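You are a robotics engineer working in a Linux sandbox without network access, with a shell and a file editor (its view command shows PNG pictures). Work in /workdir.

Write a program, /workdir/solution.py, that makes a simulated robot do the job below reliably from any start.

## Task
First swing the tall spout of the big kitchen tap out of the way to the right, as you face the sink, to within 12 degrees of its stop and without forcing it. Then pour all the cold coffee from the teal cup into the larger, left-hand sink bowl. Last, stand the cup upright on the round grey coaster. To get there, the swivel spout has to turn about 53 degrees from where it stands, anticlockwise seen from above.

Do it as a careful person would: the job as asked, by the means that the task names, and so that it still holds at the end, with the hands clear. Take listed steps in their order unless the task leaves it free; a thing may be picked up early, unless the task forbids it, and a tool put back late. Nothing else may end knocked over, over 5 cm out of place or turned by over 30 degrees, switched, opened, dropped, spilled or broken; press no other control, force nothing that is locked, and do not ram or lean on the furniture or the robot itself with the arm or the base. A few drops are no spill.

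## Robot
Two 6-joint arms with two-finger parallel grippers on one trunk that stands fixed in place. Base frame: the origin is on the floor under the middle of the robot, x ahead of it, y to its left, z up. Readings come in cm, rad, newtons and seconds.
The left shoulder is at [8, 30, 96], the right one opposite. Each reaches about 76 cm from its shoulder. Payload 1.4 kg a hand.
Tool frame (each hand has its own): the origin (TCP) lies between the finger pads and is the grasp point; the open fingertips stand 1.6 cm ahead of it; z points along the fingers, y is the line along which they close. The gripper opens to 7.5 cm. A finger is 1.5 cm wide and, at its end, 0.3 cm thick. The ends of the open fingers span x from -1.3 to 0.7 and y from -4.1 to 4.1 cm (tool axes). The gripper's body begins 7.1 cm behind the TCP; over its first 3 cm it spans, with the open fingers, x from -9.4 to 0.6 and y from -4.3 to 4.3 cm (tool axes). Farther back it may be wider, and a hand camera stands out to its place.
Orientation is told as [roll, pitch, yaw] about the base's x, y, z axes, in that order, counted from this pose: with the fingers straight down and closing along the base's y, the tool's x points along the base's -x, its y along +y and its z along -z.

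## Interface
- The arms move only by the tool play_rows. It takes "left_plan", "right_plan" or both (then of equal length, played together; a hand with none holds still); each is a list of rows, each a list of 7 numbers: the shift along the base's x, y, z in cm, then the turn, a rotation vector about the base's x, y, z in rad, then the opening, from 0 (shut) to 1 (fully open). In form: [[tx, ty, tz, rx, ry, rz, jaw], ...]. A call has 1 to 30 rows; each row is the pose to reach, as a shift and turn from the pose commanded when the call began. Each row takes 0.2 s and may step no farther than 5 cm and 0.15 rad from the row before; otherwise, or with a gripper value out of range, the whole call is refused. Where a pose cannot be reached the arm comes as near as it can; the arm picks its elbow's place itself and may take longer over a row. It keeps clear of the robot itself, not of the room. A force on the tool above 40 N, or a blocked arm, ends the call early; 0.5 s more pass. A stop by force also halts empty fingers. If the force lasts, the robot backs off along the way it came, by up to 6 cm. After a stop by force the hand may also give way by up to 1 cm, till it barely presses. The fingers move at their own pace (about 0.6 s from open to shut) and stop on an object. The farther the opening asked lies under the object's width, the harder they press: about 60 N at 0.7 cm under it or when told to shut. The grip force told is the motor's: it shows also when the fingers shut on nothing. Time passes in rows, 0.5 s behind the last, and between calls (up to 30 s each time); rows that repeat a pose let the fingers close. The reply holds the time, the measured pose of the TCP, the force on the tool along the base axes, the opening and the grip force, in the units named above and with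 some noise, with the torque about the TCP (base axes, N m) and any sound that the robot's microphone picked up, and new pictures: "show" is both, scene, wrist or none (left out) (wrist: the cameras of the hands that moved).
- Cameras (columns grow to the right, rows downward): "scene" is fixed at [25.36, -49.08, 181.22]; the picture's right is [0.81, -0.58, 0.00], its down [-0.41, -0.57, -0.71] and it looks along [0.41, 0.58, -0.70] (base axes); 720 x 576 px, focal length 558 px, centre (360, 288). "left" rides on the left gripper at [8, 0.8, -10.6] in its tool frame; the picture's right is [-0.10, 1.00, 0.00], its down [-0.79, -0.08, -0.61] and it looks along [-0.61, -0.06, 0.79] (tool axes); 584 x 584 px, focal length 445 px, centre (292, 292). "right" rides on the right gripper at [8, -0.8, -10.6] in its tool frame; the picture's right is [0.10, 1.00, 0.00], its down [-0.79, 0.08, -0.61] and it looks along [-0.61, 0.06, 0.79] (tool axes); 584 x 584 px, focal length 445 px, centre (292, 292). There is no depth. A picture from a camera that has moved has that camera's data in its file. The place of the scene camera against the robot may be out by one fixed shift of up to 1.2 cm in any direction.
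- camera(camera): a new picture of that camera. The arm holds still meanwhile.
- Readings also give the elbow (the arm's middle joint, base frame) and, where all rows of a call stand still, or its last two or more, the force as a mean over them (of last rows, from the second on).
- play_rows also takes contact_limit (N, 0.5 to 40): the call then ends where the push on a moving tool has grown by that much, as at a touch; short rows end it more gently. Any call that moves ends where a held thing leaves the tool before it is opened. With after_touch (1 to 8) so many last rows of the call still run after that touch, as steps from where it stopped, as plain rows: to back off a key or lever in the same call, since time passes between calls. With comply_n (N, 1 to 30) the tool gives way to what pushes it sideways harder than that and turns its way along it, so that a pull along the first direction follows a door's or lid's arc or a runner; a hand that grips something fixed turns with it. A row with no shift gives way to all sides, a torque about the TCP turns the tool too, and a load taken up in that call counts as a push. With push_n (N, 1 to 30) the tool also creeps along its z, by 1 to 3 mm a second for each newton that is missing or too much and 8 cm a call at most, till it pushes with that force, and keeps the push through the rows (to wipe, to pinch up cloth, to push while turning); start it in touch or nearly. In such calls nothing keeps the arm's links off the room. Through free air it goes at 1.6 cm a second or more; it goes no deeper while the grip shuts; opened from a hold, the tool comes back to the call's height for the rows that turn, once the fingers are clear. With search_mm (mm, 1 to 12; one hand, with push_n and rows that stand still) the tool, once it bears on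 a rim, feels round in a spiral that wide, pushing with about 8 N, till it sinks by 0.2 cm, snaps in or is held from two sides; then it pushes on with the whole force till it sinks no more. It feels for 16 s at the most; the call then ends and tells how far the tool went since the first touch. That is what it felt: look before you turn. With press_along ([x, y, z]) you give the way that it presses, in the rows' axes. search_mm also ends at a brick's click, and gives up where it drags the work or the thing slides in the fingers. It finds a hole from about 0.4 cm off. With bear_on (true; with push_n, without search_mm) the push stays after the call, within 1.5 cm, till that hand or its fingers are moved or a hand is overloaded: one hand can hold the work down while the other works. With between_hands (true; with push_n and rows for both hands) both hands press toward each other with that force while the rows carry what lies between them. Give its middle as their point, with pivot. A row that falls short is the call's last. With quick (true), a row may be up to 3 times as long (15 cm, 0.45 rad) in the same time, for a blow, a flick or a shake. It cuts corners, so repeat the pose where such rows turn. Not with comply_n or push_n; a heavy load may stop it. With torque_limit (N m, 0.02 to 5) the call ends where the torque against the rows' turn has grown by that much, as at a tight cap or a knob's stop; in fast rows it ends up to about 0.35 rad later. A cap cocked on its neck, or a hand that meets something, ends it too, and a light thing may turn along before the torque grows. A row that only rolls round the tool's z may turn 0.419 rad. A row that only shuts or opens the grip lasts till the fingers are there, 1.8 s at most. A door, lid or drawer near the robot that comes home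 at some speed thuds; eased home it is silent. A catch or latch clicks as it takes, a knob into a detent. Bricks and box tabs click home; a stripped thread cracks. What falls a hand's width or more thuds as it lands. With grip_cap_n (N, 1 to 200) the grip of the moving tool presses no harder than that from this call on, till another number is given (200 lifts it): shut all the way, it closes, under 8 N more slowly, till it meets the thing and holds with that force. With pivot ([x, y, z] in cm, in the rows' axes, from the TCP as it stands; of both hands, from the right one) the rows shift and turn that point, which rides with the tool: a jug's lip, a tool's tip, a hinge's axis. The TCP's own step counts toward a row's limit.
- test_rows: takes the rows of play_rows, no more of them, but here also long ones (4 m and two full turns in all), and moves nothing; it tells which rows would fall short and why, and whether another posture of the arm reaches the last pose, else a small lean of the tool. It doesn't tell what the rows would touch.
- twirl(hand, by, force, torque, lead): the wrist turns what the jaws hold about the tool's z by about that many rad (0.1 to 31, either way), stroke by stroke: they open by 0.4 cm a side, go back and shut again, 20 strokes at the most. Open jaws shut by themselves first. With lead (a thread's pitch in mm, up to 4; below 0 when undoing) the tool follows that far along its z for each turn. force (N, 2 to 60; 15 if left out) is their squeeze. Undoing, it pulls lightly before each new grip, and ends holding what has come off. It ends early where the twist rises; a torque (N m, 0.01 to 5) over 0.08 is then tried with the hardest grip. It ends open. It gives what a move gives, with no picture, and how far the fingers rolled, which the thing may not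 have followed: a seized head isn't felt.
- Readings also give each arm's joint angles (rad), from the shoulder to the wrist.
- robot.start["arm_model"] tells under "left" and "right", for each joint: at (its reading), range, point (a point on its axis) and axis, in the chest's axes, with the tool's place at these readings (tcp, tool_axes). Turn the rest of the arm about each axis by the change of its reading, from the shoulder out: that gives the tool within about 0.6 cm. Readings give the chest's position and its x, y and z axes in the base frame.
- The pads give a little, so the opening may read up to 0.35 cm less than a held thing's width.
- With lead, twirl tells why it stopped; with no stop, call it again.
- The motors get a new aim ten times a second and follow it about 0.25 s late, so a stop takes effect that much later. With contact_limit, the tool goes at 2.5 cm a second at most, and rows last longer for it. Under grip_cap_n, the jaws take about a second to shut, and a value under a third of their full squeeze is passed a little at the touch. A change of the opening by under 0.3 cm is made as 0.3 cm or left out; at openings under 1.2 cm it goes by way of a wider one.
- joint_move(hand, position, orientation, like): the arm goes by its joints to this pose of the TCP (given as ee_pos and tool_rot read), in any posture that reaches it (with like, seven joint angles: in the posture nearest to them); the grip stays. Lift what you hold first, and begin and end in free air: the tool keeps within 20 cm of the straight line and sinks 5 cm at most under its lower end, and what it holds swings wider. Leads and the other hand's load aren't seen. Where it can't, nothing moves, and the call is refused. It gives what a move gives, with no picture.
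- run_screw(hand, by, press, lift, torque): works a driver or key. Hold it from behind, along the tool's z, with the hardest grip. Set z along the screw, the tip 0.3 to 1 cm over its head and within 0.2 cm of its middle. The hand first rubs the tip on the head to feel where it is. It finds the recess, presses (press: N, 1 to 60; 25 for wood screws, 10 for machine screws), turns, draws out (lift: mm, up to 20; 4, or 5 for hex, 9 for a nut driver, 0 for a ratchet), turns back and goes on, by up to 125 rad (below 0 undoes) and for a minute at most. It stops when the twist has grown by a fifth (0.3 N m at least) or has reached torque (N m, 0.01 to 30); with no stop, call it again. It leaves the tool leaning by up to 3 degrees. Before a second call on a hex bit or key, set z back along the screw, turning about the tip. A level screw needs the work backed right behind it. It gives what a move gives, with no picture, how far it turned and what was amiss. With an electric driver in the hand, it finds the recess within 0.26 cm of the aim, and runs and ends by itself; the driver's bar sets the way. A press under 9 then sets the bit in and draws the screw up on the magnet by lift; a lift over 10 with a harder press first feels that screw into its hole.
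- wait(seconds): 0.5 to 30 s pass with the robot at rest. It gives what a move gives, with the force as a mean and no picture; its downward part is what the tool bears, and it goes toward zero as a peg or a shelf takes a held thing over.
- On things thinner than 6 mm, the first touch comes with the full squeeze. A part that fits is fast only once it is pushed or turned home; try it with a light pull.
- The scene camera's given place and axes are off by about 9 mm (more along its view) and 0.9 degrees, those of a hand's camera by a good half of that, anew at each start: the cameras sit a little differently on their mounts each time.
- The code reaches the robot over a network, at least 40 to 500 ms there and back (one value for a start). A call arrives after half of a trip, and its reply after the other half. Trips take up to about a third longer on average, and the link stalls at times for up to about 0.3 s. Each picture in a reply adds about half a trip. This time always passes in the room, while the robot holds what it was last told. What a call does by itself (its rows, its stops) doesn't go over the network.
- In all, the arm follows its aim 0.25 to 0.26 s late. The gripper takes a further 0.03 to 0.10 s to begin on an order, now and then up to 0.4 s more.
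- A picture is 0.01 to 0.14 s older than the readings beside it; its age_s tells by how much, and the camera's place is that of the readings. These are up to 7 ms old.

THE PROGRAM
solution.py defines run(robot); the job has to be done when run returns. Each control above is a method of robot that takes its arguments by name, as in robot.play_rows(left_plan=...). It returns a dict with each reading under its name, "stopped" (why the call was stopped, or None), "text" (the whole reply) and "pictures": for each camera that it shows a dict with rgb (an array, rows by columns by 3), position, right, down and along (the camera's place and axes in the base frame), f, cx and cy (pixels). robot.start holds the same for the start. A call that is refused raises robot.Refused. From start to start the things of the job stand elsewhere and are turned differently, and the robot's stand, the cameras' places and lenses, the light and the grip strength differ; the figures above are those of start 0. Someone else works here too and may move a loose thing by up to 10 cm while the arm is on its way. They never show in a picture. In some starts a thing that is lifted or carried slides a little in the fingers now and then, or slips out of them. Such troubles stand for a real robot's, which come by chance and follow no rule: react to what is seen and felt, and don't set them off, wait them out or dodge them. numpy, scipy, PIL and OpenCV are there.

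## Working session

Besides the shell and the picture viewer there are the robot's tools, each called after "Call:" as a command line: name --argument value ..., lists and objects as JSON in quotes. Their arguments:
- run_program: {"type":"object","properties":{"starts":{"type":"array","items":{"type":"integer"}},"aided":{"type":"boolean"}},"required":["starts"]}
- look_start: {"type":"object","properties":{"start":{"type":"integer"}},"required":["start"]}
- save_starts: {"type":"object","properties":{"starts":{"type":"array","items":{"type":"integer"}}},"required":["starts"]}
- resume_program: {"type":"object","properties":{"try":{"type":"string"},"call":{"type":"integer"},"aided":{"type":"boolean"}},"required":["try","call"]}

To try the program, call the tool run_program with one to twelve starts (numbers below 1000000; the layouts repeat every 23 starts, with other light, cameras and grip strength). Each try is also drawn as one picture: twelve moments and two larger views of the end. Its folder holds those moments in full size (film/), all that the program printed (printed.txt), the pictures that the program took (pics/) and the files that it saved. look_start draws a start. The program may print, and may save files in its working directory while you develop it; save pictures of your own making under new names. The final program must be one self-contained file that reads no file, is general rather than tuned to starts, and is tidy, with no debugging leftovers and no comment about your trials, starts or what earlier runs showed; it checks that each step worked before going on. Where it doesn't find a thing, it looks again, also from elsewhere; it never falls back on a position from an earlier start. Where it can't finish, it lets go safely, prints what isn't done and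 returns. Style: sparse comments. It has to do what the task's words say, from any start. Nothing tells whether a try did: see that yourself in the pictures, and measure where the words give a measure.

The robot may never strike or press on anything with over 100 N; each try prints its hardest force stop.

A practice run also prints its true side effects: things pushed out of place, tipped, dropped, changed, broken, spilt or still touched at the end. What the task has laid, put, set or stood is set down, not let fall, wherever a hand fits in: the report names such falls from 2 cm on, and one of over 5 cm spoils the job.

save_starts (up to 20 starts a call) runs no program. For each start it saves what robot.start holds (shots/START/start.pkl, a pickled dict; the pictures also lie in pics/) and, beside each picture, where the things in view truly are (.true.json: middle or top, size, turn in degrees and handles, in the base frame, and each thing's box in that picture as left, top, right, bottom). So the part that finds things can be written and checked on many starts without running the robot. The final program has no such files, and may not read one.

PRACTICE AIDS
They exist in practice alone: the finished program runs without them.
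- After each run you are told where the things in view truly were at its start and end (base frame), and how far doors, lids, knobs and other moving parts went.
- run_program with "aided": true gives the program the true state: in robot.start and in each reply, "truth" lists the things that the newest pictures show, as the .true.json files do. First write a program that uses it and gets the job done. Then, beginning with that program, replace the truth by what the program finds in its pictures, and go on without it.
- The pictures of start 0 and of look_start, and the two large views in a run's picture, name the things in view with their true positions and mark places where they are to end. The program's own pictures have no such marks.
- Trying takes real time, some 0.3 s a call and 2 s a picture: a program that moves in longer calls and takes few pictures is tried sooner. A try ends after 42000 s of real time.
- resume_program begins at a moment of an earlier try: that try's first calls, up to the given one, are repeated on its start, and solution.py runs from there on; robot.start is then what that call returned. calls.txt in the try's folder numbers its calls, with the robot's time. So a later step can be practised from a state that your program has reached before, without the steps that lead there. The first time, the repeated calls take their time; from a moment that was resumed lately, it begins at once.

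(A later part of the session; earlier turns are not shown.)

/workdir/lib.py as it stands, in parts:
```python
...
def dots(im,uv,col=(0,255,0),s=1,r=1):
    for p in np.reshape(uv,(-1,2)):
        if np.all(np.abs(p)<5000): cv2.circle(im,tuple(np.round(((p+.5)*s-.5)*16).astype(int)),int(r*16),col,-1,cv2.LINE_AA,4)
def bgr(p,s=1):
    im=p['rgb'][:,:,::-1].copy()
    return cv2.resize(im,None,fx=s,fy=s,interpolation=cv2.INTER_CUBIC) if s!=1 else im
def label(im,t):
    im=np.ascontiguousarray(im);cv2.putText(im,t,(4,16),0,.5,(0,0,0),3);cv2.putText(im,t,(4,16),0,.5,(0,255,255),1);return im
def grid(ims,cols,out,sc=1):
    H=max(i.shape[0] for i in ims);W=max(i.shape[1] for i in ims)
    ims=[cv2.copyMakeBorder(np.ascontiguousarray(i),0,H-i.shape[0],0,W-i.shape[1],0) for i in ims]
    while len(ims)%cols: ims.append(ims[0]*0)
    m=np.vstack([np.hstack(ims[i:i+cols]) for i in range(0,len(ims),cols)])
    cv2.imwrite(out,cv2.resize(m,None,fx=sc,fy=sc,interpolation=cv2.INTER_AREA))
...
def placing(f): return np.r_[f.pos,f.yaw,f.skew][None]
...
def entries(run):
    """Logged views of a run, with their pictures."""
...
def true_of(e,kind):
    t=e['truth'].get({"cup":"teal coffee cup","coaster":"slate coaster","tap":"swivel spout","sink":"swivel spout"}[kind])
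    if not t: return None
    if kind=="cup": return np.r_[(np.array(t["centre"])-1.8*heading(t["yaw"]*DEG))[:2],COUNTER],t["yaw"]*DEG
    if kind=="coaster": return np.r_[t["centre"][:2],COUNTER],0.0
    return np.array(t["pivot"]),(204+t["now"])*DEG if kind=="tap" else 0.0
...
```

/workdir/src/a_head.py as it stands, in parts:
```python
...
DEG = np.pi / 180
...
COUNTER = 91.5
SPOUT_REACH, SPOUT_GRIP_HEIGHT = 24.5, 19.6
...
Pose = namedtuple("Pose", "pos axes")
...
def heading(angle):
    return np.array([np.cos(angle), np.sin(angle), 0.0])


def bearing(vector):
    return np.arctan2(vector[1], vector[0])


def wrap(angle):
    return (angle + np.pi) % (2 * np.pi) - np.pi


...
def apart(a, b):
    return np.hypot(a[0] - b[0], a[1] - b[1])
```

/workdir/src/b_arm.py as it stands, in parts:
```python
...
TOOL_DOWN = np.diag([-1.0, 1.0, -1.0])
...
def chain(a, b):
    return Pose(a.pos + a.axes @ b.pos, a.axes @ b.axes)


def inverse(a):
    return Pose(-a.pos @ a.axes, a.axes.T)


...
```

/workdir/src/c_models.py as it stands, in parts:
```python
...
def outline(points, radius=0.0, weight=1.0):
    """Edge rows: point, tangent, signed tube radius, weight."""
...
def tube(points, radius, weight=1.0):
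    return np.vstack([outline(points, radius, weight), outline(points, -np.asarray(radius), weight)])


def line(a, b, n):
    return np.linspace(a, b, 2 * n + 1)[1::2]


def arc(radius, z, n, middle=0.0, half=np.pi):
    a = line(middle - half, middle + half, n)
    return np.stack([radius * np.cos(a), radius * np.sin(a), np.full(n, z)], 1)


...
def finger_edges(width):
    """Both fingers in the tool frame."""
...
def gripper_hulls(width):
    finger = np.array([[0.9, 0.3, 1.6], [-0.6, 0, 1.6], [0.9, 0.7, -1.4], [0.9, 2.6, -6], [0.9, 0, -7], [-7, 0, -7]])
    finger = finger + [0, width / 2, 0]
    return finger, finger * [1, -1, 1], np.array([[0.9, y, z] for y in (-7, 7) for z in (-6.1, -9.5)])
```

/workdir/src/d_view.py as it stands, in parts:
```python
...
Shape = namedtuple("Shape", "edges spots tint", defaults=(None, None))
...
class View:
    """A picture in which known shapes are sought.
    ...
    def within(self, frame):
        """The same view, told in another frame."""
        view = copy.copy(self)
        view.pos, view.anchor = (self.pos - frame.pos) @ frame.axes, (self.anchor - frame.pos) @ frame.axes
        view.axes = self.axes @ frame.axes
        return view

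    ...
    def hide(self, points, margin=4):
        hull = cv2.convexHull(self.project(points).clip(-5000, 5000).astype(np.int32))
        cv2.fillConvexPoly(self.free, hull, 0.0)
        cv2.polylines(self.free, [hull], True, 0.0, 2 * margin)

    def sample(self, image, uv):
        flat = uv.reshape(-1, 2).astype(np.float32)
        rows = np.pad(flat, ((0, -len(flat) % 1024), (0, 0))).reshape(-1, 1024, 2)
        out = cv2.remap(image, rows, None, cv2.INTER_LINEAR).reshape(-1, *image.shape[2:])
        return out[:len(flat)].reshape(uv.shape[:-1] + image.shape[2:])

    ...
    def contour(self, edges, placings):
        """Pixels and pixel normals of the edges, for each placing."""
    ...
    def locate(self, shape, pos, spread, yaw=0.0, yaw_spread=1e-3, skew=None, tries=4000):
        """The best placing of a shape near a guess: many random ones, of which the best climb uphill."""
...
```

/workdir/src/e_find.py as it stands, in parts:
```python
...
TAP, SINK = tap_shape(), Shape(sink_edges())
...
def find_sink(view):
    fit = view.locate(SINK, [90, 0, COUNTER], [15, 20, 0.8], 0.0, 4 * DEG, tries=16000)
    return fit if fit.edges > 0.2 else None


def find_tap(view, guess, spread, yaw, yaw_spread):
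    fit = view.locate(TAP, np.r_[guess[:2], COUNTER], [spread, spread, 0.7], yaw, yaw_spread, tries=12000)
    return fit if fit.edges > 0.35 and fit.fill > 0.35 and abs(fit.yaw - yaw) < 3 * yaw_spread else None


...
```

View /workdir/v/a.png

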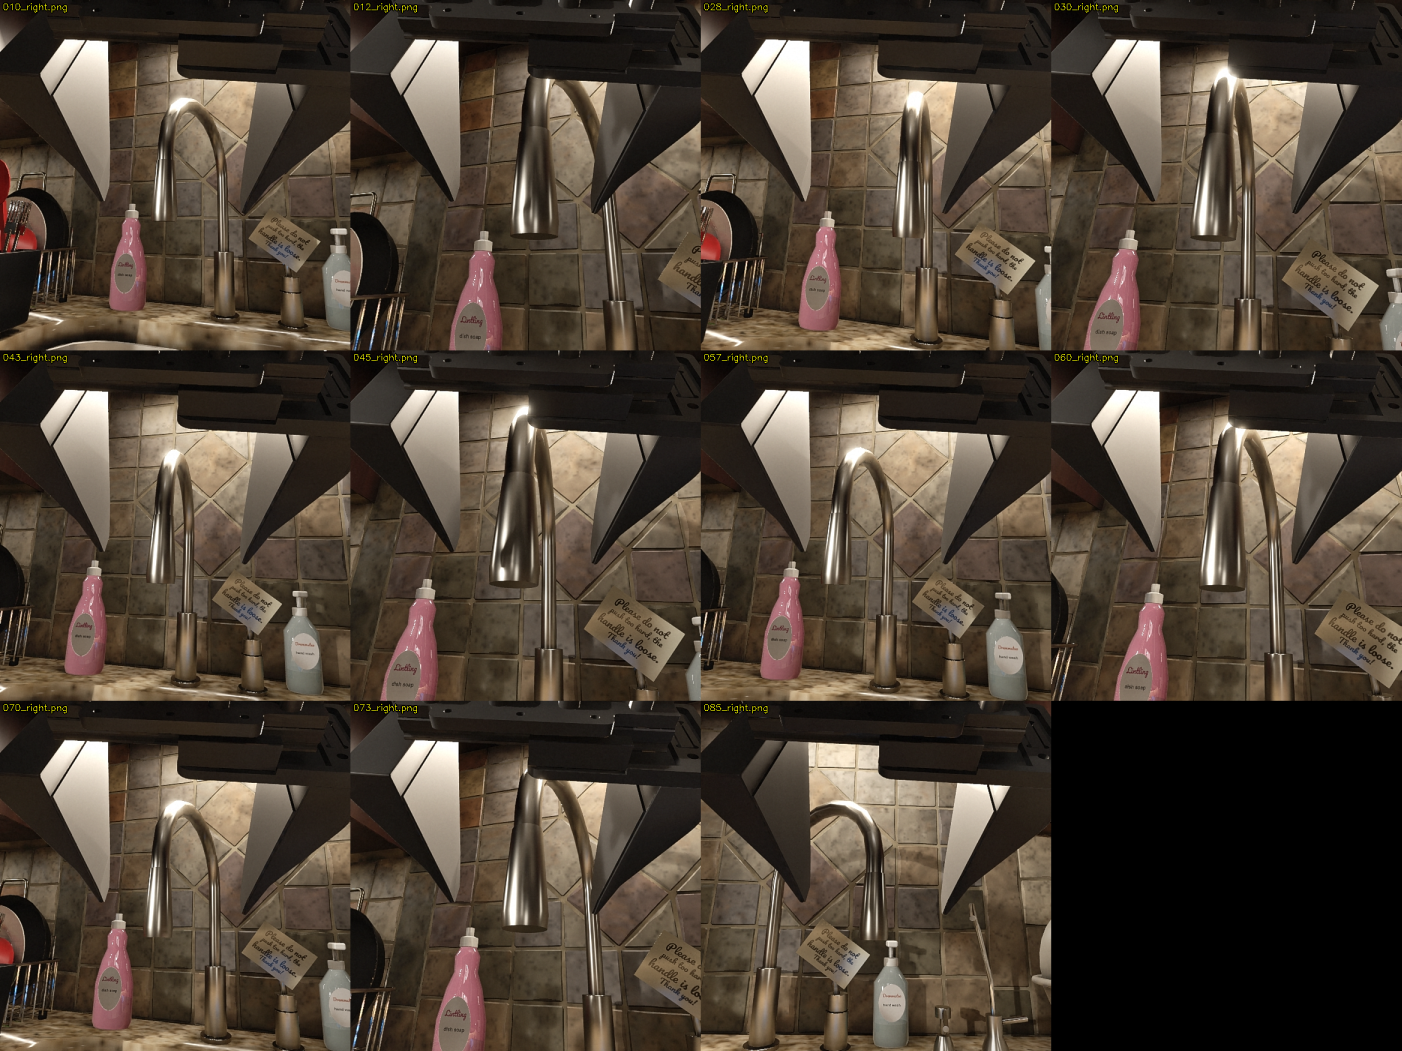

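```bash
cd /workdir && ls runs/014_start68/pics | grep png | tr '\n' ' '; echo; for r in 013 014; do for f in runs/${r}_start68/pics/00[0-7]*right.json runs/${r}_start68/pics/00[7]*scene.json runs/${r}_start68/pics/01*right.json; do echo "$f $(cat $f | cut -c1-150)"; done; done; python - <<'EOF'
import cv2,numpy as np
for n in ('000_scene','004_right','007_scene'):
    a=cv2.imread(f'/workdir/runs/013_start68/pics/{n}.png').astype(float);b=cv2.imread(f'/workdir/runs/014_start68/pics/{n}.png').astype(float)
    print(n,np.abs(a-b).mean())
EOF
head -20 runs/014_start68/calls.txt
```

```text
000_left.png 000_right.png 000_scene.png 004_right.png 006_left.png 007_scene.png 010_right.png 012_right.png 025_right.png 028_scene.png 030_left.png 031_scene.png 032_scene.png 034_left.png 037_left.png 041_left.png 043_left.png 047_left.png 053_left.png 059_left.png 063_scene.png 064_left.png 066_left.png 075_left.png 
runs/013_start68/pics/000_right.json {"position": [40.52, -20.75, 98.42], "right": [-0.0969, 0.9953, -0.0053], "down": [0.7789, 0.0791, 0.6222], "along": [0.6197, 0.0562, -0.7828], "f": 4
runs/013_start68/pics/004_right.json {"position": [16.64, -30.95, 114.27], "right": [-0.0916, 0.9953, -0.0318], "down": [0.533, 0.076, 0.8427], "along": [0.8411, 0.0601, -0.5375], "f": 44
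runs/013_start68/pics/007_scene.json {"position": [23.38, -84.06, 201.11], "right": [0.9421, -0.3354, 0.0], "down": [-0.2378, -0.6679, -0.7052], "along": [0.2366, 0.6644, -0.709], "f": 79
runs/013_start68/pics/010_right.json {"position": [36.94, -21.96, 107.88], "right": [-0.3144, 0.9454, -0.0863], "down": [-0.2302, 0.0123, 0.9731], "along": [0.921, 0.3258, 0.2138], "f": 4
runs/013_start68/pics/012_right.json {"position": [51.82, -16.1, 106.56], "right": [-0.3301, 0.9392, -0.0949], "down": [-0.3842, -0.0419, 0.9223], "along": [0.8622, 0.3409, 0.3746], "f": 
runs/014_start68/pics/000_right.json {"position": [40.52, -20.75, 98.42], "right": [-0.0969, 0.9953, -0.0053], "down": [0.7789, 0.0791, 0.6222], "along": [0.6197, 0.0562, -0.7828], "f": 4
runs/014_start68/pics/004_right.json {"position": [16.69, -30.97, 114.31], "right": [-0.0961, 0.9947, -0.0361], "down": [0.534, 0.0821, 0.8415], "along": [0.84, 0.0616, -0.5391], "f": 444
runs/014_start68/pics/007_scene.json {"position": [23.38, -84.06, 201.11], "right": [0.9421, -0.3354, 0.0], "down": [-0.2378, -0.6679, -0.7052], "along": [0.2366, 0.6644, -0.709], "f": 79
runs/014_start68/pics/010_right.json {"position": [36.88, -21.64, 108.01], "right": [-0.3183, 0.9442, -0.0847], "down": [-0.2301, 0.0098, 0.9731], "along": [0.9197, 0.3292, 0.2142], "f": 
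runs/014_start68/pics/012_right.json {"position": [49.31, -17.53, 106.6], "right": [-0.3221, 0.9422, -0.0925], "down": [-0.3809, -0.0395, 0.9238], "along": [0.8667, 0.3327, 0.3716], "f": 
000_scene 4.018775720164609e-06
004_right 3.553294278163508
007_scene 0.819409882973251
1 2.9 s play_rows
2 6.6 s play_rows
3 7.2 s camera
4 10.8 s play_rows
5 11.4 s camera
6 12.4 s camera
7 17.5 s play_rows
8 18.1 s camera
9 21.5 s play_rows
10 22.1 s camera
11 25.8 s play_rows
12 29.0 s play_rows
13 34.8 s play_rows
14 41.7 s play_rows
15 43.9 s play_rows
16 46.3 s play_rows
17 49.5 s play_rows
18 52.9 s play_rows
19 53.5 s camera
20 58.2 s play_rows
```

Call:
save_starts --starts '[68,80]'

```text
shots/68: start.pkl, pics/000_scene.true.json, pics/000_right.true.json, pics/000_left.true.json
shots/80: start.pkl, pics/000_scene.true.json, pics/000_right.true.json, pics/000_left.true.json
```

```bash
cd /workdir && cat > offl.py <<'EOF'
from lib import *
def load(run,tag):
    f=glob.glob(f'{run}/pics/{tag}_*.json')[0]
    p=json.load(open(f));p['rgb']=cv2.imread(f[:-4]+'png')[:,:,::-1].copy()
    return p,os.path.basename(f)[4:-5]
def hand_view(run,tag,start,mount=np.zeros(3),width=7.5):
    p,hand=load(run,tag)
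    s=pickle.load(open(f'shots/{start}/start.pkl','rb'))
    ax=Rotation.from_euler("xyz", s[hand + "_tool_rot"]).as_matrix() @ TOOL_DOWN
    tcp=Pose(np.array(s[hand+'_ee_pos']),ax)
    cam=lambda p:Pose(np.array(p['position'],float),Rotation.from_matrix(np.array([p['right'],p['down'],p['along']]).T).as_matrix())
    pose=chain(cam(p),chain(inverse(cam(s['pictures'][hand])),tcp))
    v=View(p,pose.pos,pose.axes@mount)
    for h in gripper_hulls(width): v.hide(pose.pos+h@pose.axes.T)
    return v,pose,p
def mount_of(run,tag,start):
    v,pose,p=hand_view(run,tag,start)
    v=v.within(pose);v.free=np.ones_like(v.free)
    fit=v.locate(Shape(finger_edges(7.5)), np.zeros(3), [0.5] * 3, skew=0.1 * DEG)
    return -fit.pos,fit.edges
EOF
cat > t68.py <<'EOF'
from offl import *
run='runs/013_start68'
P=np.array([92.5,-15.3,91.5]);Y=169*DEG
m,e=mount_of(run,'004',68);print(m,e)
sv=View(load(run,'007')[0])
sink=find_sink(sv);tap=find_tap(sv,sink.pos,1.5,sink.yaw+np.pi,18*DEG)
def show(n,f): print(n,f.pos,'yaw %.1f'%(f.yaw/DEG-204),'head',f.pos+SPOUT_REACH*heading(f.yaw),'r %.1f'%apart(f.pos+SPOUT_REACH*heading(f.yaw),P),'skew',(f.skew/DEG).round(1),'%.2f %.2f'%(f.edges,f.fill))
print('true head',P+SPOUT_REACH*heading(Y))
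show('scene',tap)
ims=[]
def fit(tag,pos,spread,yaw,ys):
    v,pose,p=hand_view(run,tag,68,m)
    f=v.locate(TAP, np.r_[pos[:2], COUNTER], [spread, spread, 0.7], yaw, ys*DEG, tries=12000)
    show(tag,f);im=bgr(p);dots(im,v.contour(TAP.edges,placing(f))[0][0],r=1.3);ims.append(label(im[::-1,::-1],tag))
    return f
a=fit('010',tap.pos,2.5,tap.yaw,6)
b=fit('012',a.pos,1.2,a.yaw,3)
c=fit('028',b.pos,1.5,b.yaw,15)
d=fit('030',c.pos,1.2,c.yaw,3)
fit('010',P,0.5,Y,1);fit('012',P,0.5,Y,1)
grid(ims,3,'v/a.png',0.8)
EOF
python t68.py
```

```text
[ 0.21 -0.08 -0.44] 0.8188720928505063
true head [ 68.45 -10.63  91.5 ]
scene [ 94.37 -16.3   91.45] yaw -35.2 head [ 70.34 -11.53  91.45] r 22.5 skew [-0.2 -0.1 -0. ] 0.61 0.72
010 [ 92.56 -14.98  91.71] yaw -34.7 head [ 68.48 -10.45  91.71] r 24.5 skew [ 3.4  1.9 -1.7] 0.76 0.79
012 [ 92.83 -14.87  91.89] yaw -34.6 head [ 68.75 -10.36  91.89] r 24.3 skew [ 3.5  2.3 -0.5] 0.54 0.54
028 [ 94.82 -13.79  91.79] yaw -20.2 head [ 70.37 -15.43  91.79] r 22.1 skew [ 2.6  1.6 -3.5] 0.68 0.83
030 [ 96.44 -13.58  92.17] yaw -21.6 head [ 71.96 -14.61  92.17] r 20.6 skew [3.4 3.1 1.4] 0.70 0.68
010 [ 92.48 -15.25  91.72] yaw -34.9 head [ 68.43 -10.6   91.72] r 24.5 skew [ 3.4  1.8 -2. ] 0.76 0.79
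012 [ 92.66 -15.2   91.85] yaw -35.1 head [ 68.62 -10.49  91.85] r 24.4 skew [ 3.6  2.4 -1.2] 0.54 0.53
```

View /workdir/v/a.png

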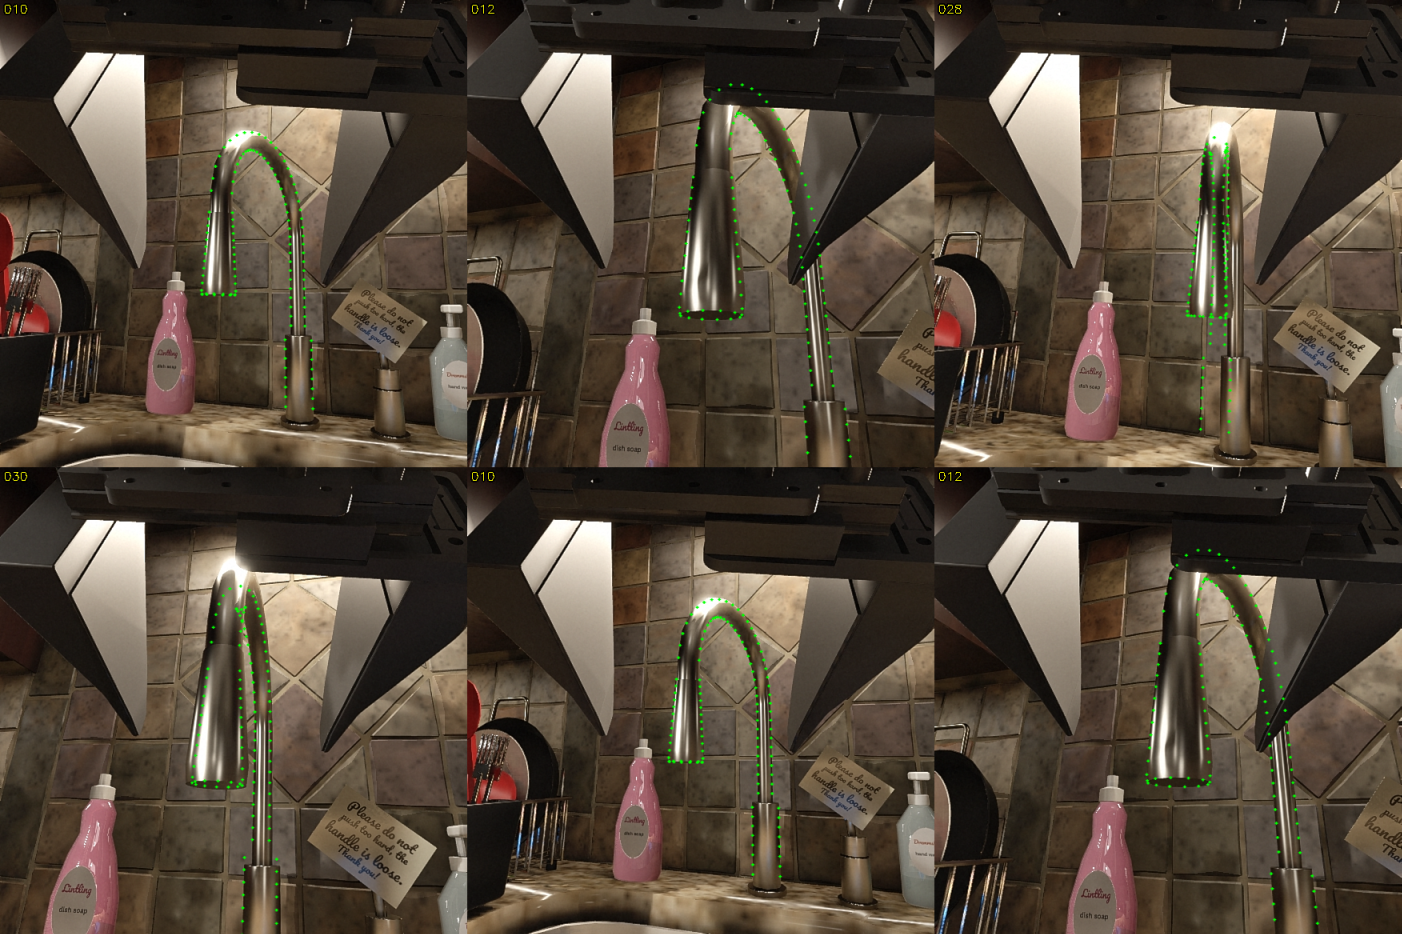

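```bash
cd /workdir && cat > t80.py <<'EOF'
from offl import *
run='runs/013_start80'
P=np.array([87.5,9.7,91.5]);Y=169*DEG
M={'right':mount_of(run,'004',80)[0],'left':mount_of(run,'008',80)[0]};print(M)
sv=View(load(run,'009')[0])
sink=find_sink(sv);tap=find_tap(sv,sink.pos,1.5,sink.yaw+np.pi,18*DEG)
def show(n,f): print(n,f.pos,'yaw %.1f'%(f.yaw/DEG-204),'head',f.pos+SPOUT_REACH*heading(f.yaw),'r %.1f'%apart(f.pos+SPOUT_REACH*heading(f.yaw),P),'skew',(f.skew/DEG).round(1),'%.2f %.2f'%(f.edges,f.fill))
print('true head',P+SPOUT_REACH*heading(Y))
show('scene',tap)
ims=[]
def fit(tag,pos,spread,yaw,ys,draw=True):
    v,pose,p=hand_view(run,tag,80,M[load(run,tag)[1]])
    f=v.locate(TAP, np.r_[pos[:2], COUNTER], [spread, spread, 0.7], yaw, ys*DEG, tries=12000)
    show(tag+' tcp %s'%pose.pos.round(1),f);im=bgr(p);dots(im,v.contour(TAP.edges,placing(f))[0][0],r=1.3)
    if draw: ims.append(label(im[::-1,::-1],tag))
    return f
a=fit('012',tap.pos,2.5,tap.yaw,6)
a=fit('014',a.pos,1.2,a.yaw,3)
a=fit('018',a.pos,2.5,a.yaw,4)
a=fit('021',a.pos,1.2,a.yaw,3)
a=fit('029',a.pos,1.5,a.yaw,15)
a=fit('031',a.pos,1.2,a.yaw,3)
a=fit('043',a.pos,1.5,a.yaw+45*DEG,6)
a=fit('047',a.pos,2.5,a.yaw,4)
a=fit('050',a.pos,1.2,a.yaw,3)
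a=fit('058',a.pos,1.5,a.yaw,15)
a=fit('060',a.pos,1.5,a.yaw,15)
a=fit('062',a.pos,1.2,a.yaw,3)
a=fit('073',a.pos,1.5,a.yaw,15)
print()
for t in '012 014 018 021'.split(): fit(t,P,.5,Y,1,False)
for t in '029 031'.split(): fit(t,P,.5,Y,15,False)
for t in '043 047 050 058 060 062 073'.split(): fit(t,P,.5,Y+50*DEG,10,False)
grid(ims,5,'v/a.png',0.55)
EOF
python t80.py
```

```text
{'right': array([-0.52, -0.14,  0.18]), 'left': array([-0.19, -0.22, -0.04])}
true head [63.45 14.37 91.5 ]
scene [87.72  8.77 91.36] yaw -35.1 head [63.69 13.5  91.36] r 24.1 skew [-0.  -0.3 -0. ] 0.66 0.73
012 tcp [ 46.2   0.4 111.2] [88.35 10.47 92.27] yaw -38.6 head [64.64 16.65 92.27] r 23.9 skew [-4.1  4.4 -0.8] 0.53 0.68
014 tcp [ 56.1   9.8 112.1] [88.94 10.4  93.13] yaw -37.6 head [65.13 16.16 93.13] r 23.3 skew [-3.7  5.7 -0.7] 0.50 0.52
018 tcp [ 43.7  21.8 112.3] [93.32  8.81 91.17] yaw -37.3 head [69.48 14.46 91.17] r 18.6 skew [ 1.2 -4.7  0.4] 0.69 0.81
021 tcp [ 58.5  16.9 110.8] [94.29  8.16 91.57] yaw -35.8 head [70.3  13.17 91.57] r 17.5 skew [ 2.3 -1.7  0.1] 0.61 0.65
029 tcp [ 49.2  18.8 111.7] [93.5   8.43 90.96] yaw -35.1 head [69.45 13.14 90.96] r 18.4 skew [-0.6 -3.2 -0.3] 0.72 0.76
031 tcp [ 59.   15.9 110.6] [91.96  8.79 91.11] yaw -34.5 head [67.87 13.25 91.11] r 19.9 skew [ 1.6 -1.8 -0.7] 0.64 0.54
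043 tcp [ 52.6   4.8 110.9] [90.95  8.91 90.81] yaw 16.0 head [72.17 -6.83 90.81] r 22.5 skew [ 0.6 -2.8 -2. ] 0.50 0.78
047 tcp [ 52.  -14.  109.9] [91.71 12.84 92.36] yaw 10.9 head [71.61 -1.16 92.36] r 19.2 skew [-3.   4.8 -0.6] 0.70 0.63
050 tcp [ 61.9  -5.3 112.2] [92.15 13.68 93.02] yaw 8.6 head [71.5   0.49 93.02] r 18.5 skew [-1.6  3.1  0.4] 0.64 0.61
058 tcp [ 51.7  -8.7 114. ] [92.37 13.77 91.72] yaw 5.6 head [71.06  1.67 91.72] r 18.3 skew [-1.4 -0.9  0.3] 0.51 0.64
060 tcp [ 61.9  -2.8 112.2] [94.49 14.68 90.85] yaw 5.4 head [73.15  2.65 90.85] r 16.0 skew [ 1.2 -3.7  0.6] 0.44 0.55
062 tcp [ 57.4  -4.8 111.6] [94.65 15.14 90.87] yaw 4.0 head [73.02  3.63 90.87] r 15.7 skew [-1.7 -5.2 -0.1] 0.45 0.68
073 tcp [ 52.5  -6.8 111.7] [95.02 14.97 91.31] yaw 3.6 head [73.31  3.61 91.31] r 15.4 skew [-0.1 -1.6  1.1] 0.50 0.74

012 tcp [ 46.2   0.4 111.2] [87.17 10.   92.71] yaw -36.0 head [63.2  15.07 92.71] r 24.9 skew [-3.3  3.6 -1. ] 0.52 0.66
014 tcp [ 56.1   9.8 112.1] [86.92  9.9  93.3 ] yaw -35.3 head [62.89 14.71 93.3 ] r 25.1 skew [-3.7  3.8 -1. ] 0.51 0.53
018 tcp [ 43.7  21.8 112.3] [87.25  9.86 90.85] yaw -35.2 head [63.22 14.63 90.85] r 24.8 skew [ 1.  -3.3 -0.6] 0.68 0.74
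021 tcp [ 58.5  16.9 110.8] [87.98  9.74 90.88] yaw -35.3 head [63.96 14.56 90.88] r 24.0 skew [-1.2 -3.7  0.1] 0.56 0.59
029 tcp [ 49.2  18.8 111.7] [87.34  9.78 90.76] yaw -35.4 head [63.32 14.6  90.76] r 24.7 skew [ 1.2 -3.1 -1. ] 0.72 0.70
031 tcp [ 59.   15.9 110.6] [87.4   9.76 90.55] yaw -35.4 head [63.38 14.58 90.55] r 24.6 skew [ 1.3 -2.6 -0.6] 0.61 0.52
043 tcp [ 52.6   4.8 110.9] [87.55  9.78 90.78] yaw 8.5 head [66.89 -3.38 90.78] r 24.4 skew [ 0.9 -3.2 -1.1] 0.62 0.74
047 tcp [ 52.  -14.  109.9] [87.43  9.74 92.47] yaw 8.5 head [66.78 -3.44 92.47] r 24.5 skew [-3.   4.2 -1.3] 0.62 0.67
050 tcp [ 61.9  -5.3 112.2] [87.18  9.64 93.32] yaw 8.8 head [66.59 -3.64 93.32] r 24.8 skew [-1.9  2.5 -1.6] 0.57 0.44
058 tcp [ 51.7  -8.7 114. ] [87.45  9.71 92.43] yaw 20.3 head [69.92 -7.4  92.43] r 24.5 skew [-3.6  4.5 -1.3] 0.69 0.39
060 tcp [ 61.9  -2.8 112.2] [87.75  9.97 90.76] yaw 4.2 head [66.16 -1.62 90.76] r 24.2 skew [-0.  -0.9 -1.4] 0.31 0.43
062 tcp [ 57.4  -4.8 111.6] [87.42  9.79 91.74] yaw 2.7 head [65.52 -1.21 91.74] r 24.5 skew [-2.1  1.3 -1.3] 0.33 0.55
073 tcp [ 52.5  -6.8 111.7] [87.51  9.78 90.71] yaw 2.2 head [65.53 -1.04 90.71] r 24.5 skew [-1.8 -0.2 -0.6] 0.35 0.69
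```

View /workdir/v/a.png

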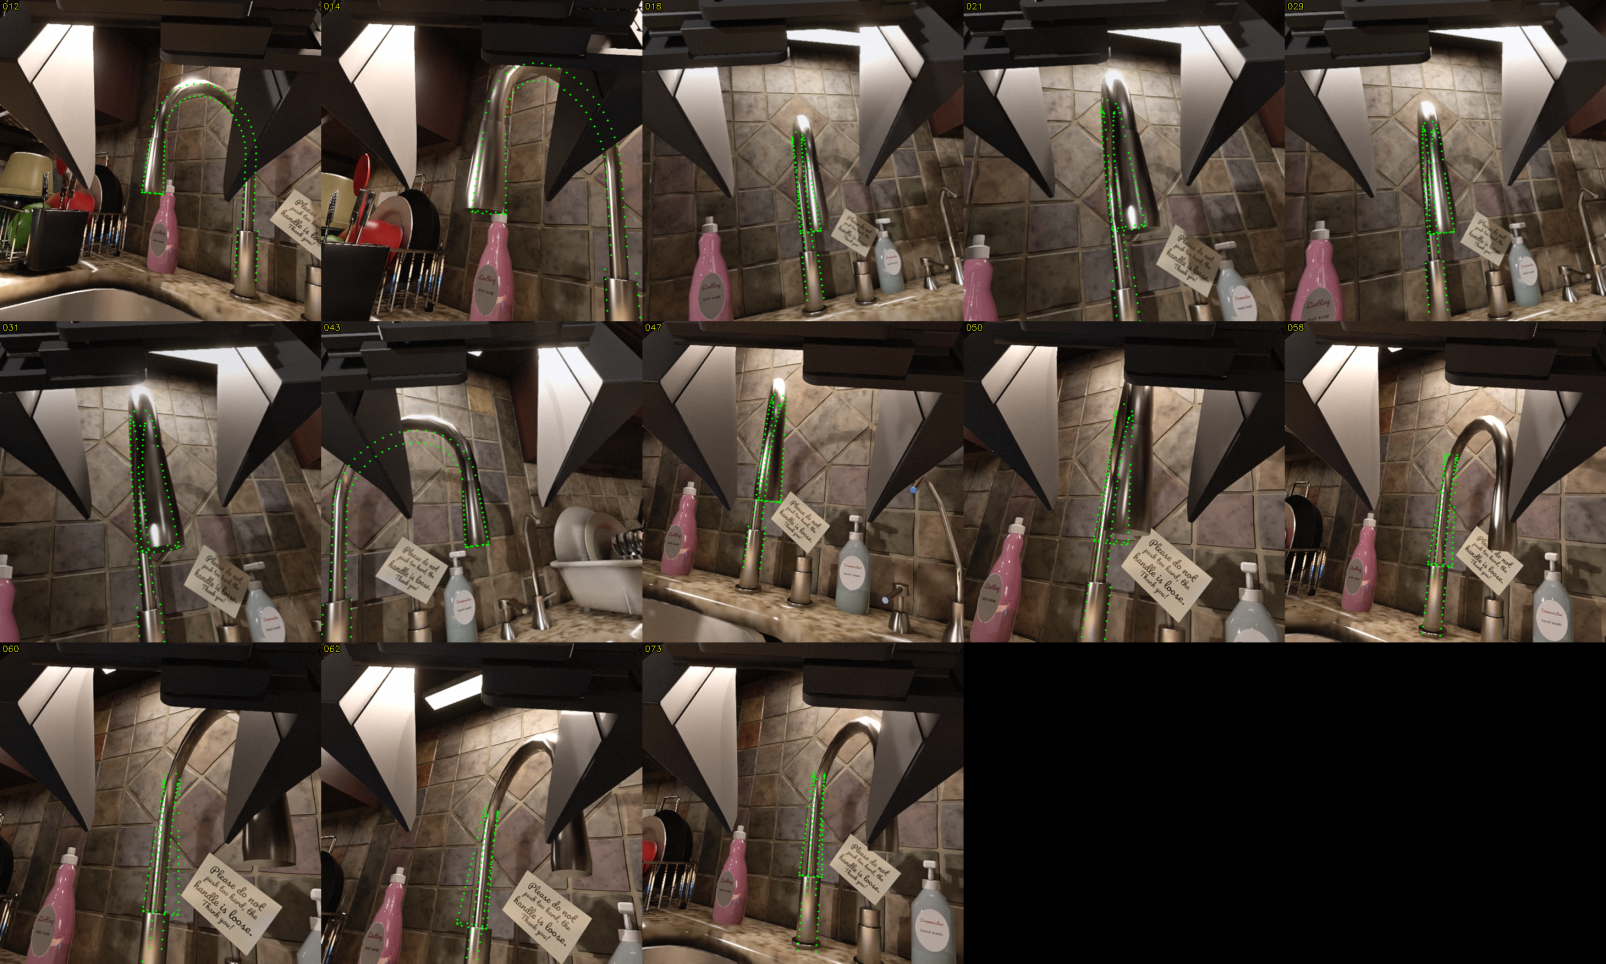

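```bash
cd /workdir && cat > tapset.py <<'EOF'
from offl import *
D=[]
for r in sorted(glob.glob('runs/0*_start*')):
    if not os.path.exists(r+'/log.pkl') or r.startswith('runs/014'): continue
    try: L=entries(r)
    except Exception as x: print(r,'skip',type(x).__name__);continue
    for e in L:
        if any(c[0]=='tap' for c in e['calls']) and e['cam']!='scene' and 'swivel spout' in e.get('fresh',['swivel spout']):
            P,Y=true_of(e,'tap')
            D.append(dict(name=e['name'],file=e['file'],pic=e['pic'],pose=e['pose'],mount=e['mount'],width=e['width'],P=P,Y=Y,cam=e['cam']))
print(len(D))
def add(run,start,P,tags):
    M={}
    for f in sorted(glob.glob(run+'/pics/*.json'))[3:]:
        tag,hand=os.path.basename(f)[:-5].split('_')
        if hand!='scene' and hand not in M: M[hand]=mount_of(run,tag,start)[0]
    for tag,now in tags:
        hand=load(run,tag)[1]
        v,pose,p=hand_view(run,tag,start,M[hand])
        if now is None:
            f=v.locate(TAP,P,[.4,.4,.7],184*DEG,12*DEG,tries=16000);now=f.yaw/DEG-204;print(tag,now,f.edges)
        p.pop('rgb')
        D.append(dict(name='013/%d#%s'%(start,tag),file=glob.glob(f'{run}/pics/{tag}_*.png')[0],pic=p,pose=tuple(pose),mount=pose.axes.T@pose.axes@M[hand],width=7.5,P=P,Y=(204+now)*DEG,cam=hand))
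add('runs/013_start80',80,np.array([87.5,9.7,91.5]),[(t,-35) for t in '012 014 018 021 029 031'.split()]+[(t,8.5) for t in '043 047 050'.split()]+[('058',20.5)])
add('runs/013_start68',68,np.array([92.5,-15.3,91.5]),[('010',-35),('012',-35)]+[(t,None) for t in '028 030 043 045 057 060 070 073'.split()]+[('085',21)])
pickle.dump(D,open('tapset.pkl','wb'))
import collections
c=collections.Counter()
for d in D:
    head=d['P']+SPOUT_REACH*heading(d['Y']);cam=np.array(d['pic']['position'])
    c[(int(apart(head,cam)>27),int(abs(wrap(bearing(cam-head)-d['Y']))/DEG//10)*10)]+=1
print(sorted(c.items()),D[0]['P'])
EOF
python tapset.py
```

```text
runs/003_start0 skip AssertionError
runs/004_start0 skip AssertionError
144
028 -22.31507817750216 0.6613616015700134
030 -22.418532478505256 0.6643720530605537
043 -22.523384269089377 0.7885601159298059
045 -21.86229911359004 0.6467482630189558
057 -27.833750535593907 0.7517437684353243
060 -28.285387346723866 0.6966573845240529
070 -32.114202651936836 0.7546334493284425
073 -32.177094970273146 0.6266723663716565
[((0, 0), 3), ((0, 10), 2), ((0, 20), 30), ((0, 30), 10), ((0, 40), 13), ((0, 50), 3), ((1, 0), 4), ((1, 10), 6), ((1, 20), 30), ((1, 30), 36), ((1, 40), 17), ((1, 50), 7), ((1, 60), 1), ((1, 70), 3)] [ 97.5 -15.3  91.5]
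```

```bash
cd /workdir && cat > tapeval.py <<'EOF'
import os
os.environ['OMP_NUM_THREADS']=os.environ['OPENBLAS_NUM_THREADS']='1'
from lib import *
cv2.setNumThreads(1)
import multiprocessing as mp
D=pickle.load(open('tapset.pkl','rb'))
def vw(d):
    p=dict(d['pic'],rgb=cv2.imread(d['file'])[:,:,::-1].copy());pose=Pose(*d['pose']);v=View(p,pose.pos,pose.axes@d['mount'])
    for h in gripper_hulls(d['width']): v.hide(pose.pos+h@pose.axes.T)
    return v,p
def geom(d):
    head=d['P']+SPOUT_REACH*heading(d['Y']);cam=np.array(d['pic']['position'])
    return head,apart(head,cam)>27,abs(wrap(bearing(cam-head)-d['Y']))/DEG,heading(bearing(head-cam))
FINDER=[None]
def one(a):
    i,k=a;d=D[i];r=np.random.default_rng(i*100+k)
    head,far,off,u=geom(d)
    v,p=vw(d)
    s,ys=(2.5,6) if far else (1.5,4)
    g=d['P']+np.r_[r.normal(0,.8*s,2),0];y=d['Y']+r.normal(0,.5*ys*DEG)
    t=time.time();f=FINDER[0](v,g,s,y,ys*DEG);t=time.time()-t
    e=f.pos+SPOUT_REACH*heading(f.yaw)-head
    return i,far,off,e@u,np.cross(u,e)[2],apart(f.pos,d['P']),wrap(f.yaw-d['Y'])/DEG,f.edges,f.fill,t,tuple(f)
def evaluate(finder,idx=None,reps=1,quiet=False):
    FINDER[0]=finder
    with mp.Pool(2) as P: R=P.map(one,[(i,k) for i in (idx if idx is not None else range(len(D))) for k in range(reps)],2)
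    A=np.array([r[:10] for r in R],float)
    for n,m in (('far',(A[:,1]>0)&(A[:,2]>=17)),('near',(A[:,1]==0)&(A[:,2]>=17)),('edge-on',A[:,2]<17)):
        if m.any(): print(n,m.sum(),'depth %.2f±%.2f max %.1f'%(A[m,3].mean(),A[m,3].std(),np.abs(A[m,3]).max()),'>1.3:',(np.abs(A[m,3])>1.3).sum(),'lat ±%.2f'%A[m,4].std(),'pivot %.2f'%A[m,5].mean(),'yaw ±%.1f'%A[m,6].std(),'edges min %.2f fill min %.2f'%(A[m,7].min(),A[m,8].min()),'t %.1f'%A[m,9].mean())
    if not quiet:
        for r in R:
            if abs(r[3])>1.5 or abs(r[6])>5: print('  ',r[0],D[r[0]]['name'],'far' if r[1] else 'near','off %.0f depth %.1f lat %.1f pivot %.1f yaw %.1f %.2f/%.2f'%r[2:9])
    return R
def base(v,g,s,y,ys): return v.locate(TAP, np.r_[g[:2], COUNTER], [s, s, 0.7], y, ys, tries=12000)
if __name__=='__main__': evaluate(base,reps=2)
EOF
time python tapeval.py
```

```text
far 192 depth 0.41±1.74 max 8.6 >1.3: 38 lat ±0.91 pivot 1.37 yaw ±2.5 edges min 0.41 fill min 0.14 t 0.4
near 112 depth 0.53±1.07 max 4.8 >1.3: 17 lat ±0.68 pivot 1.03 yaw ±1.7 edges min -0.01 fill min 0.00 t 0.4
edge-on 26 depth 2.17±2.31 max 5.6 >1.3: 15 lat ±0.65 pivot 2.65 yaw ±1.6 edges min 0.58 fill min 0.44 t 0.4
   0 006/0#9 far off 29 depth 2.4 lat 0.2 pivot 2.3 yaw -0.5 0.66/0.72
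   0 006/0#9 far off 29 depth 1.7 lat 0.4 pivot 2.2 yaw 1.3 0.67/0.69
   2 006/4#9 far off 51 depth 7.4 lat -0.1 pivot 4.9 yaw -8.9 0.50/0.71
   4 006/4#23 far off 73 depth -2.6 lat -4.0 pivot 2.8 yaw 10.0 0.41/0.14
   4 006/4#23 far off 73 depth -1.7 lat -3.6 pivot 3.2 yaw 10.6 0.43/0.16
   5 006/4#35 far off 73 depth -1.6 lat -4.4 pivot 3.6 yaw 8.5 0.44/0.15
   5 006/4#35 far off 73 depth -2.6 lat -3.9 pivot 2.7 yaw 11.5 0.41/0.20
   6 006/4#48 far off 72 depth -2.6 lat -4.1 pivot 2.9 yaw 10.5 0.41/0.20
   6 006/4#48 far off 72 depth 0.2 lat -4.4 pivot 4.5 yaw 7.6 0.43/0.16
   12 007/4#23 far off 16 depth 3.8 lat -0.5 pivot 4.0 yaw -1.2 0.61/0.73
   15 008/1#19 far off 40 depth 5.0 lat 1.3 pivot 4.6 yaw 4.9 0.57/0.77
   16 008/2#8 far off 25 depth 1.8 lat -1.2 pivot 3.5 yaw -6.2 0.45/0.76
   17 008/2#10 near off 27 depth 1.5 lat -0.8 pivot 1.9 yaw -2.1 0.50/0.64
   22 009/11#23 near off 49 depth 2.6 lat 1.2 pivot 1.8 yaw -2.7 0.47/0.61
   22 009/11#23 near off 49 depth 2.4 lat 0.6 pivot 1.1 yaw -4.1 0.47/0.58
   23 009/11#33 far off 49 depth 2.2 lat 1.0 pivot 1.1 yaw -3.5 0.50/0.76
   24 009/11#35 near off 47 depth 1.6 lat 0.4 pivot 1.7 yaw 0.2 0.00/0.00
   26 009/11#39 near off 47 depth 2.2 lat 0.8 pivot 1.6 yaw -1.9 -0.00/0.00
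   28 009/11#51 near off 47 depth 1.7 lat 1.6 pivot 1.1 yaw -3.0 0.06/0.03
   28 009/11#51 near off 47 depth 2.6 lat 3.0 pivot 1.2 yaw -6.8 0.05/0.05
   29 009/11#53 near off 48 depth 2.5 lat 2.0 pivot 2.7 yaw -1.0 -0.00/0.00
   29 009/11#53 near off 48 depth 1.7 lat 0.9 pivot 1.5 yaw -1.1 0.00/0.00
   30 009/12#8 far off 30 depth 6.0 lat 0.8 pivot 5.0 yaw -4.9 0.68/0.76
   36 009/14#8 far off 29 depth 2.5 lat 0.8 pivot 2.6 yaw -0.2 0.67/0.74
   45 009/6#8 far off 30 depth 4.0 lat 0.8 pivot 3.9 yaw -0.7 0.62/0.67
   54 009/9#9 far off 23 depth 3.8 lat 0.4 pivot 4.0 yaw 0.7 0.66/0.74
   55 009/9#11 near off 23 depth 2.7 lat 0.3 pivot 2.9 yaw 0.9 0.62/0.72
   74 010/18#19 far off 41 depth 1.8 lat 0.5 pivot 1.7 yaw 1.9 0.60/0.65
   75 010/19#9 far off 30 depth 3.2 lat 0.6 pivot 3.3 yaw 0.2 0.70/0.76
   84 010/22#8 far off 28 depth 2.6 lat 1.1 pivot 2.9 yaw 0.3 0.70/0.79
   86 010/22#19 far off 37 depth 4.9 lat 0.0 pivot 4.3 yaw 2.7 0.55/0.84
   95 011/47#19 far off 39 depth 4.1 lat -0.4 pivot 4.0 yaw 0.5 0.59/0.83
   102 011/50#9 far off 47 depth 7.3 lat 1.7 pivot 4.9 yaw -7.2 0.52/0.77
   103 011/50#11 near off 49 depth 4.8 lat 0.2 pivot 3.0 yaw -6.4 0.52/0.67
   103 011/50#11 near off 49 depth 3.8 lat 0.7 pivot 2.4 yaw -4.5 0.49/0.67
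   105 011/51#8 far off 28 depth 2.9 lat 0.6 pivot 2.4 yaw -2.4 0.55/0.76
   113 011/54#19 far off 41 depth 2.7 lat 0.4 pivot 2.5 yaw 1.2 0.69/0.81
   118 011/58#10 near off 29 depth 3.2 lat 1.0 pivot 2.8 yaw -2.0 0.54/0.68
   118 011/58#10 near off 29 depth 3.3 lat 0.7 pivot 2.6 yaw -3.7 0.53/0.69
   119 011/58#19 far off 37 depth 4.1 lat 1.1 pivot 3.9 yaw 3.6 0.60/0.84
   122 011/59#20 far off 37 depth 2.4 lat 0.0 pivot 2.2 yaw 0.6 0.63/0.78
   126 012/49#9 far off 29 depth 2.8 lat -0.2 pivot 2.6 yaw -1.3 0.72/0.78
   135 012/63#8 far off 30 depth 4.5 lat 0.6 pivot 3.8 yaw -3.1 0.66/0.79
   138 012/65#9 far off 30 depth 3.5 lat 1.1 pivot 4.0 yaw 0.8 0.70/0.65
   142 012/67#11 near off 52 depth 4.5 lat 0.4 pivot 3.0 yaw -4.6 0.52/0.60
   144 013/80#012 far off 51 depth 2.0 lat 1.2 pivot 1.1 yaw -3.0 0.53/0.68
   144 013/80#012 far off 51 depth 2.0 lat 1.5 pivot 1.6 yaw -2.1 0.52/0.68
   146 013/80#018 far off 8 depth 5.3 lat 1.5 pivot 5.5 yaw -3.5 0.68/0.82
   147 013/80#021 near off 9 depth 5.4 lat 1.1 pivot 5.5 yaw -1.4 0.60/0.64
   148 013/80#029 far off 7 depth 4.9 lat 0.8 pivot 5.0 yaw -2.5 0.71/0.78
   148 013/80#029 far off 7 depth 4.3 lat 1.5 pivot 4.5 yaw 0.0 0.67/0.80
   149 013/80#031 near off 7 depth 2.0 lat 0.4 pivot 2.1 yaw 0.2 0.62/0.61
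   149 013/80#031 near off 7 depth 2.3 lat 0.3 pivot 2.3 yaw -0.6 0.63/0.60
   151 013/80#047 far off 2 depth 5.3 lat 0.8 pivot 5.4 yaw 1.0 0.68/0.65
   151 013/80#047 far off 2 depth 4.5 lat 0.2 pivot 4.5 yaw -0.4 0.66/0.65
   153 013/80#058 far off 30 depth 8.6 lat 1.0 pivot 8.1 yaw 4.0 0.58/0.66
   153 013/80#058 far off 30 depth 3.8 lat 0.8 pivot 3.6 yaw 2.8 0.56/0.62
   154 013/68#010 far off 31 depth 6.4 lat 0.9 pivot 5.7 yaw -3.0 0.70/0.80
   155 013/68#012 near off 29 depth 2.4 lat 0.2 pivot 2.4 yaw -0.3 0.52/0.52
   156 013/68#028 far off 7 depth 3.2 lat 0.6 pivot 4.0 yaw 3.7 0.70/0.82
   156 013/68#028 far off 7 depth 4.6 lat 0.5 pivot 4.5 yaw -2.7 0.71/0.79
   157 013/68#030 near off 14 depth 3.2 lat 0.2 pivot 3.2 yaw 0.1 0.69/0.65
   158 013/68#043 far off 14 depth 5.6 lat 0.5 pivot 5.3 yaw -2.3 0.70/0.75
   159 013/68#045 near off 12 depth 3.5 lat -1.6 pivot 3.8 yaw 0.8 0.58/0.69
   160 013/68#057 far off 24 depth 2.0 lat 0.3 pivot 2.1 yaw 0.3 0.70/0.77
   162 013/68#070 far off 28 depth 3.6 lat 0.0 pivot 3.5 yaw -0.7 0.73/0.71
   164 013/68#085 far off 45 depth 5.3 lat 0.0 pivot 4.2 yaw 4.2 0.58/0.83
real	1m4.539s
user	2m2.527s
sys	0m4.853s
```

```bash
cd /workdir && cat > exp1.py <<'EOF'
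from tapeval import *
IDX=[i for i in range(len(D)) if i not in (4,5,6,24,25,26,27,28,29)]
def support(self, field, edges, placings):
    uv, n = self.contour(edges, placings)
    seen = self.sample(field, uv)
    fit = seen[..., 0] * (n[..., 0] ** 2 - n[..., 1] ** 2) + 2 * seen[..., 1] * n[..., 0] * n[..., 1]
    return fit @ edges[:, 7] / edges[:, 7].clip(0).sum()
View.support=support
_refine=View.refine
View.refine=lambda self,edges,*a:_refine(self,edges[edges[:,7]>0],*a)
def edges(neg=0.0,gap=0.55,cap=1.0,boww=1.0):
    a = line(0, np.pi, 24)
    bow = np.stack([SPOUT_REACH / 2 * (1 - np.cos(a)), 0 * a, 26.9 + 10.25 * np.sin(a)], 1)
    head=line([SPOUT_REACH, 0, 25.8], [SPOUT_REACH, 0, 17.45], 12)
    rows=[tube(line([0, 0, 1.5], [0, 0, 12.3], 8), 1.95), tube(line([0, 0, 13], [0, 0, 27], 10), 1.04),
          tube(bow, 1.04,boww), outline(arc(1.6, 17.45, 12) + [SPOUT_REACH, 0, 0],weight=cap),
          tube(head, line(1.12, 1.63, 12), 1.5)]
    if neg: rows+=[tube(head, line(1.12, 1.63, 12)+gap, -1.5*neg),tube(bow[1::2],1.04+1.2*gap,-2*neg*boww),tube(line([0, 0, 1.5], [0, 0, 12.3], 4), 1.95+1.5*gap,-2*neg), tube(line([0, 0, 13], [0, 0, 27], 5), 1.04+1.5*gap,-2*neg)]
    return np.vstack(rows)
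def mk(**kw):
    S=TAP._replace(edges=edges(**kw))
    return lambda v,g,s,y,ys: v.locate(S, np.r_[g[:2], COUNTER], [s, s, 0.7], y, ys, tries=12000)
if __name__=='__main__':
    for kw in (dict(),dict(neg=0.5),dict(neg=0.8),dict(neg=0.8,gap=0.8),dict(neg=0.8,cap=2.5)):
        print(kw);evaluate(mk(**kw),IDX,quiet=True)
EOF
time python exp1.py
```

```text
{}
far 93 depth 0.38±1.70 max 8.6 >1.3: 15 lat ±0.48 pivot 1.23 yaw ±1.6 edges min 0.49 fill min 0.57 t 0.4
near 50 depth 0.42±0.94 max 4.8 >1.3: 4 lat ±0.42 pivot 0.90 yaw ±1.6 edges min 0.45 fill min 0.46 t 0.4
edge-on 13 depth 2.36±2.54 max 5.6 >1.3: 7 lat ±0.54 pivot 2.94 yaw ±1.9 edges min 0.58 fill min 0.44 t 0.4
{'neg': 0.5}
far 93 depth -0.28±0.49 max 2.1 >1.3: 1 lat ±0.45 pivot 0.85 yaw ±1.4 edges min 0.45 fill min 0.42 t 0.5
near 50 depth 0.19±0.42 max 1.2 >1.3: 0 lat ±0.40 pivot 0.76 yaw ±1.3 edges min 0.45 fill min 0.46 t 0.5
edge-on 13 depth 2.39±3.10 max 9.5 >1.3: 8 lat ±0.65 pivot 3.05 yaw ±1.4 edges min 0.46 fill min 0.49 t 0.5
{'neg': 0.8}
far 93 depth -0.35±0.48 max 1.9 >1.3: 1 lat ±0.46 pivot 0.87 yaw ±1.3 edges min 0.41 fill min 0.39 t 0.5
near 50 depth 0.16±0.58 max 1.7 >1.3: 4 lat ±0.40 pivot 0.82 yaw ±1.3 edges min 0.43 fill min 0.48 t 0.5
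edge-on 13 depth 0.95±2.51 max 6.8 >1.3: 5 lat ±0.49 pivot 2.03 yaw ±1.1 edges min 0.41 fill min 0.48 t 0.5
{'neg': 0.8, 'gap': 0.8}
far 93 depth -0.00±0.98 max 5.5 >1.3: 9 lat ±0.46 pivot 0.98 yaw ±1.4 edges min 0.40 fill min 0.58 t 0.5
near 50 depth 0.34±0.63 max 2.1 >1.3: 5 lat ±0.40 pivot 0.85 yaw ±1.3 edges min 0.44 fill min 0.46 t 0.5
edge-on 13 depth 0.80±1.64 max 3.3 >1.3: 6 lat ±0.43 pivot 1.71 yaw ±1.1 edges min 0.50 fill min 0.44 t 0.5
{'neg': 0.8, 'cap': 2.5}
far 93 depth -0.27±0.42 max 1.2 >1.3: 0 lat ±0.46 pivot 0.84 yaw ±1.2 edges min 0.38 fill min 0.38 t 0.5
near 50 depth 0.15±0.46 max 1.6 >1.3: 2 lat ±0.38 pivot 0.76 yaw ±1.2 edges min 0.47 fill min 0.46 t 0.5
edge-on 13 depth 1.20±2.23 max 6.6 >1.3: 6 lat ±0.47 pivot 1.96 yaw ±0.8 edges min 0.44 fill min 0.46 t 0.5
real	3m12.277s
user	6m4.232s
sys	0m14.429s
```

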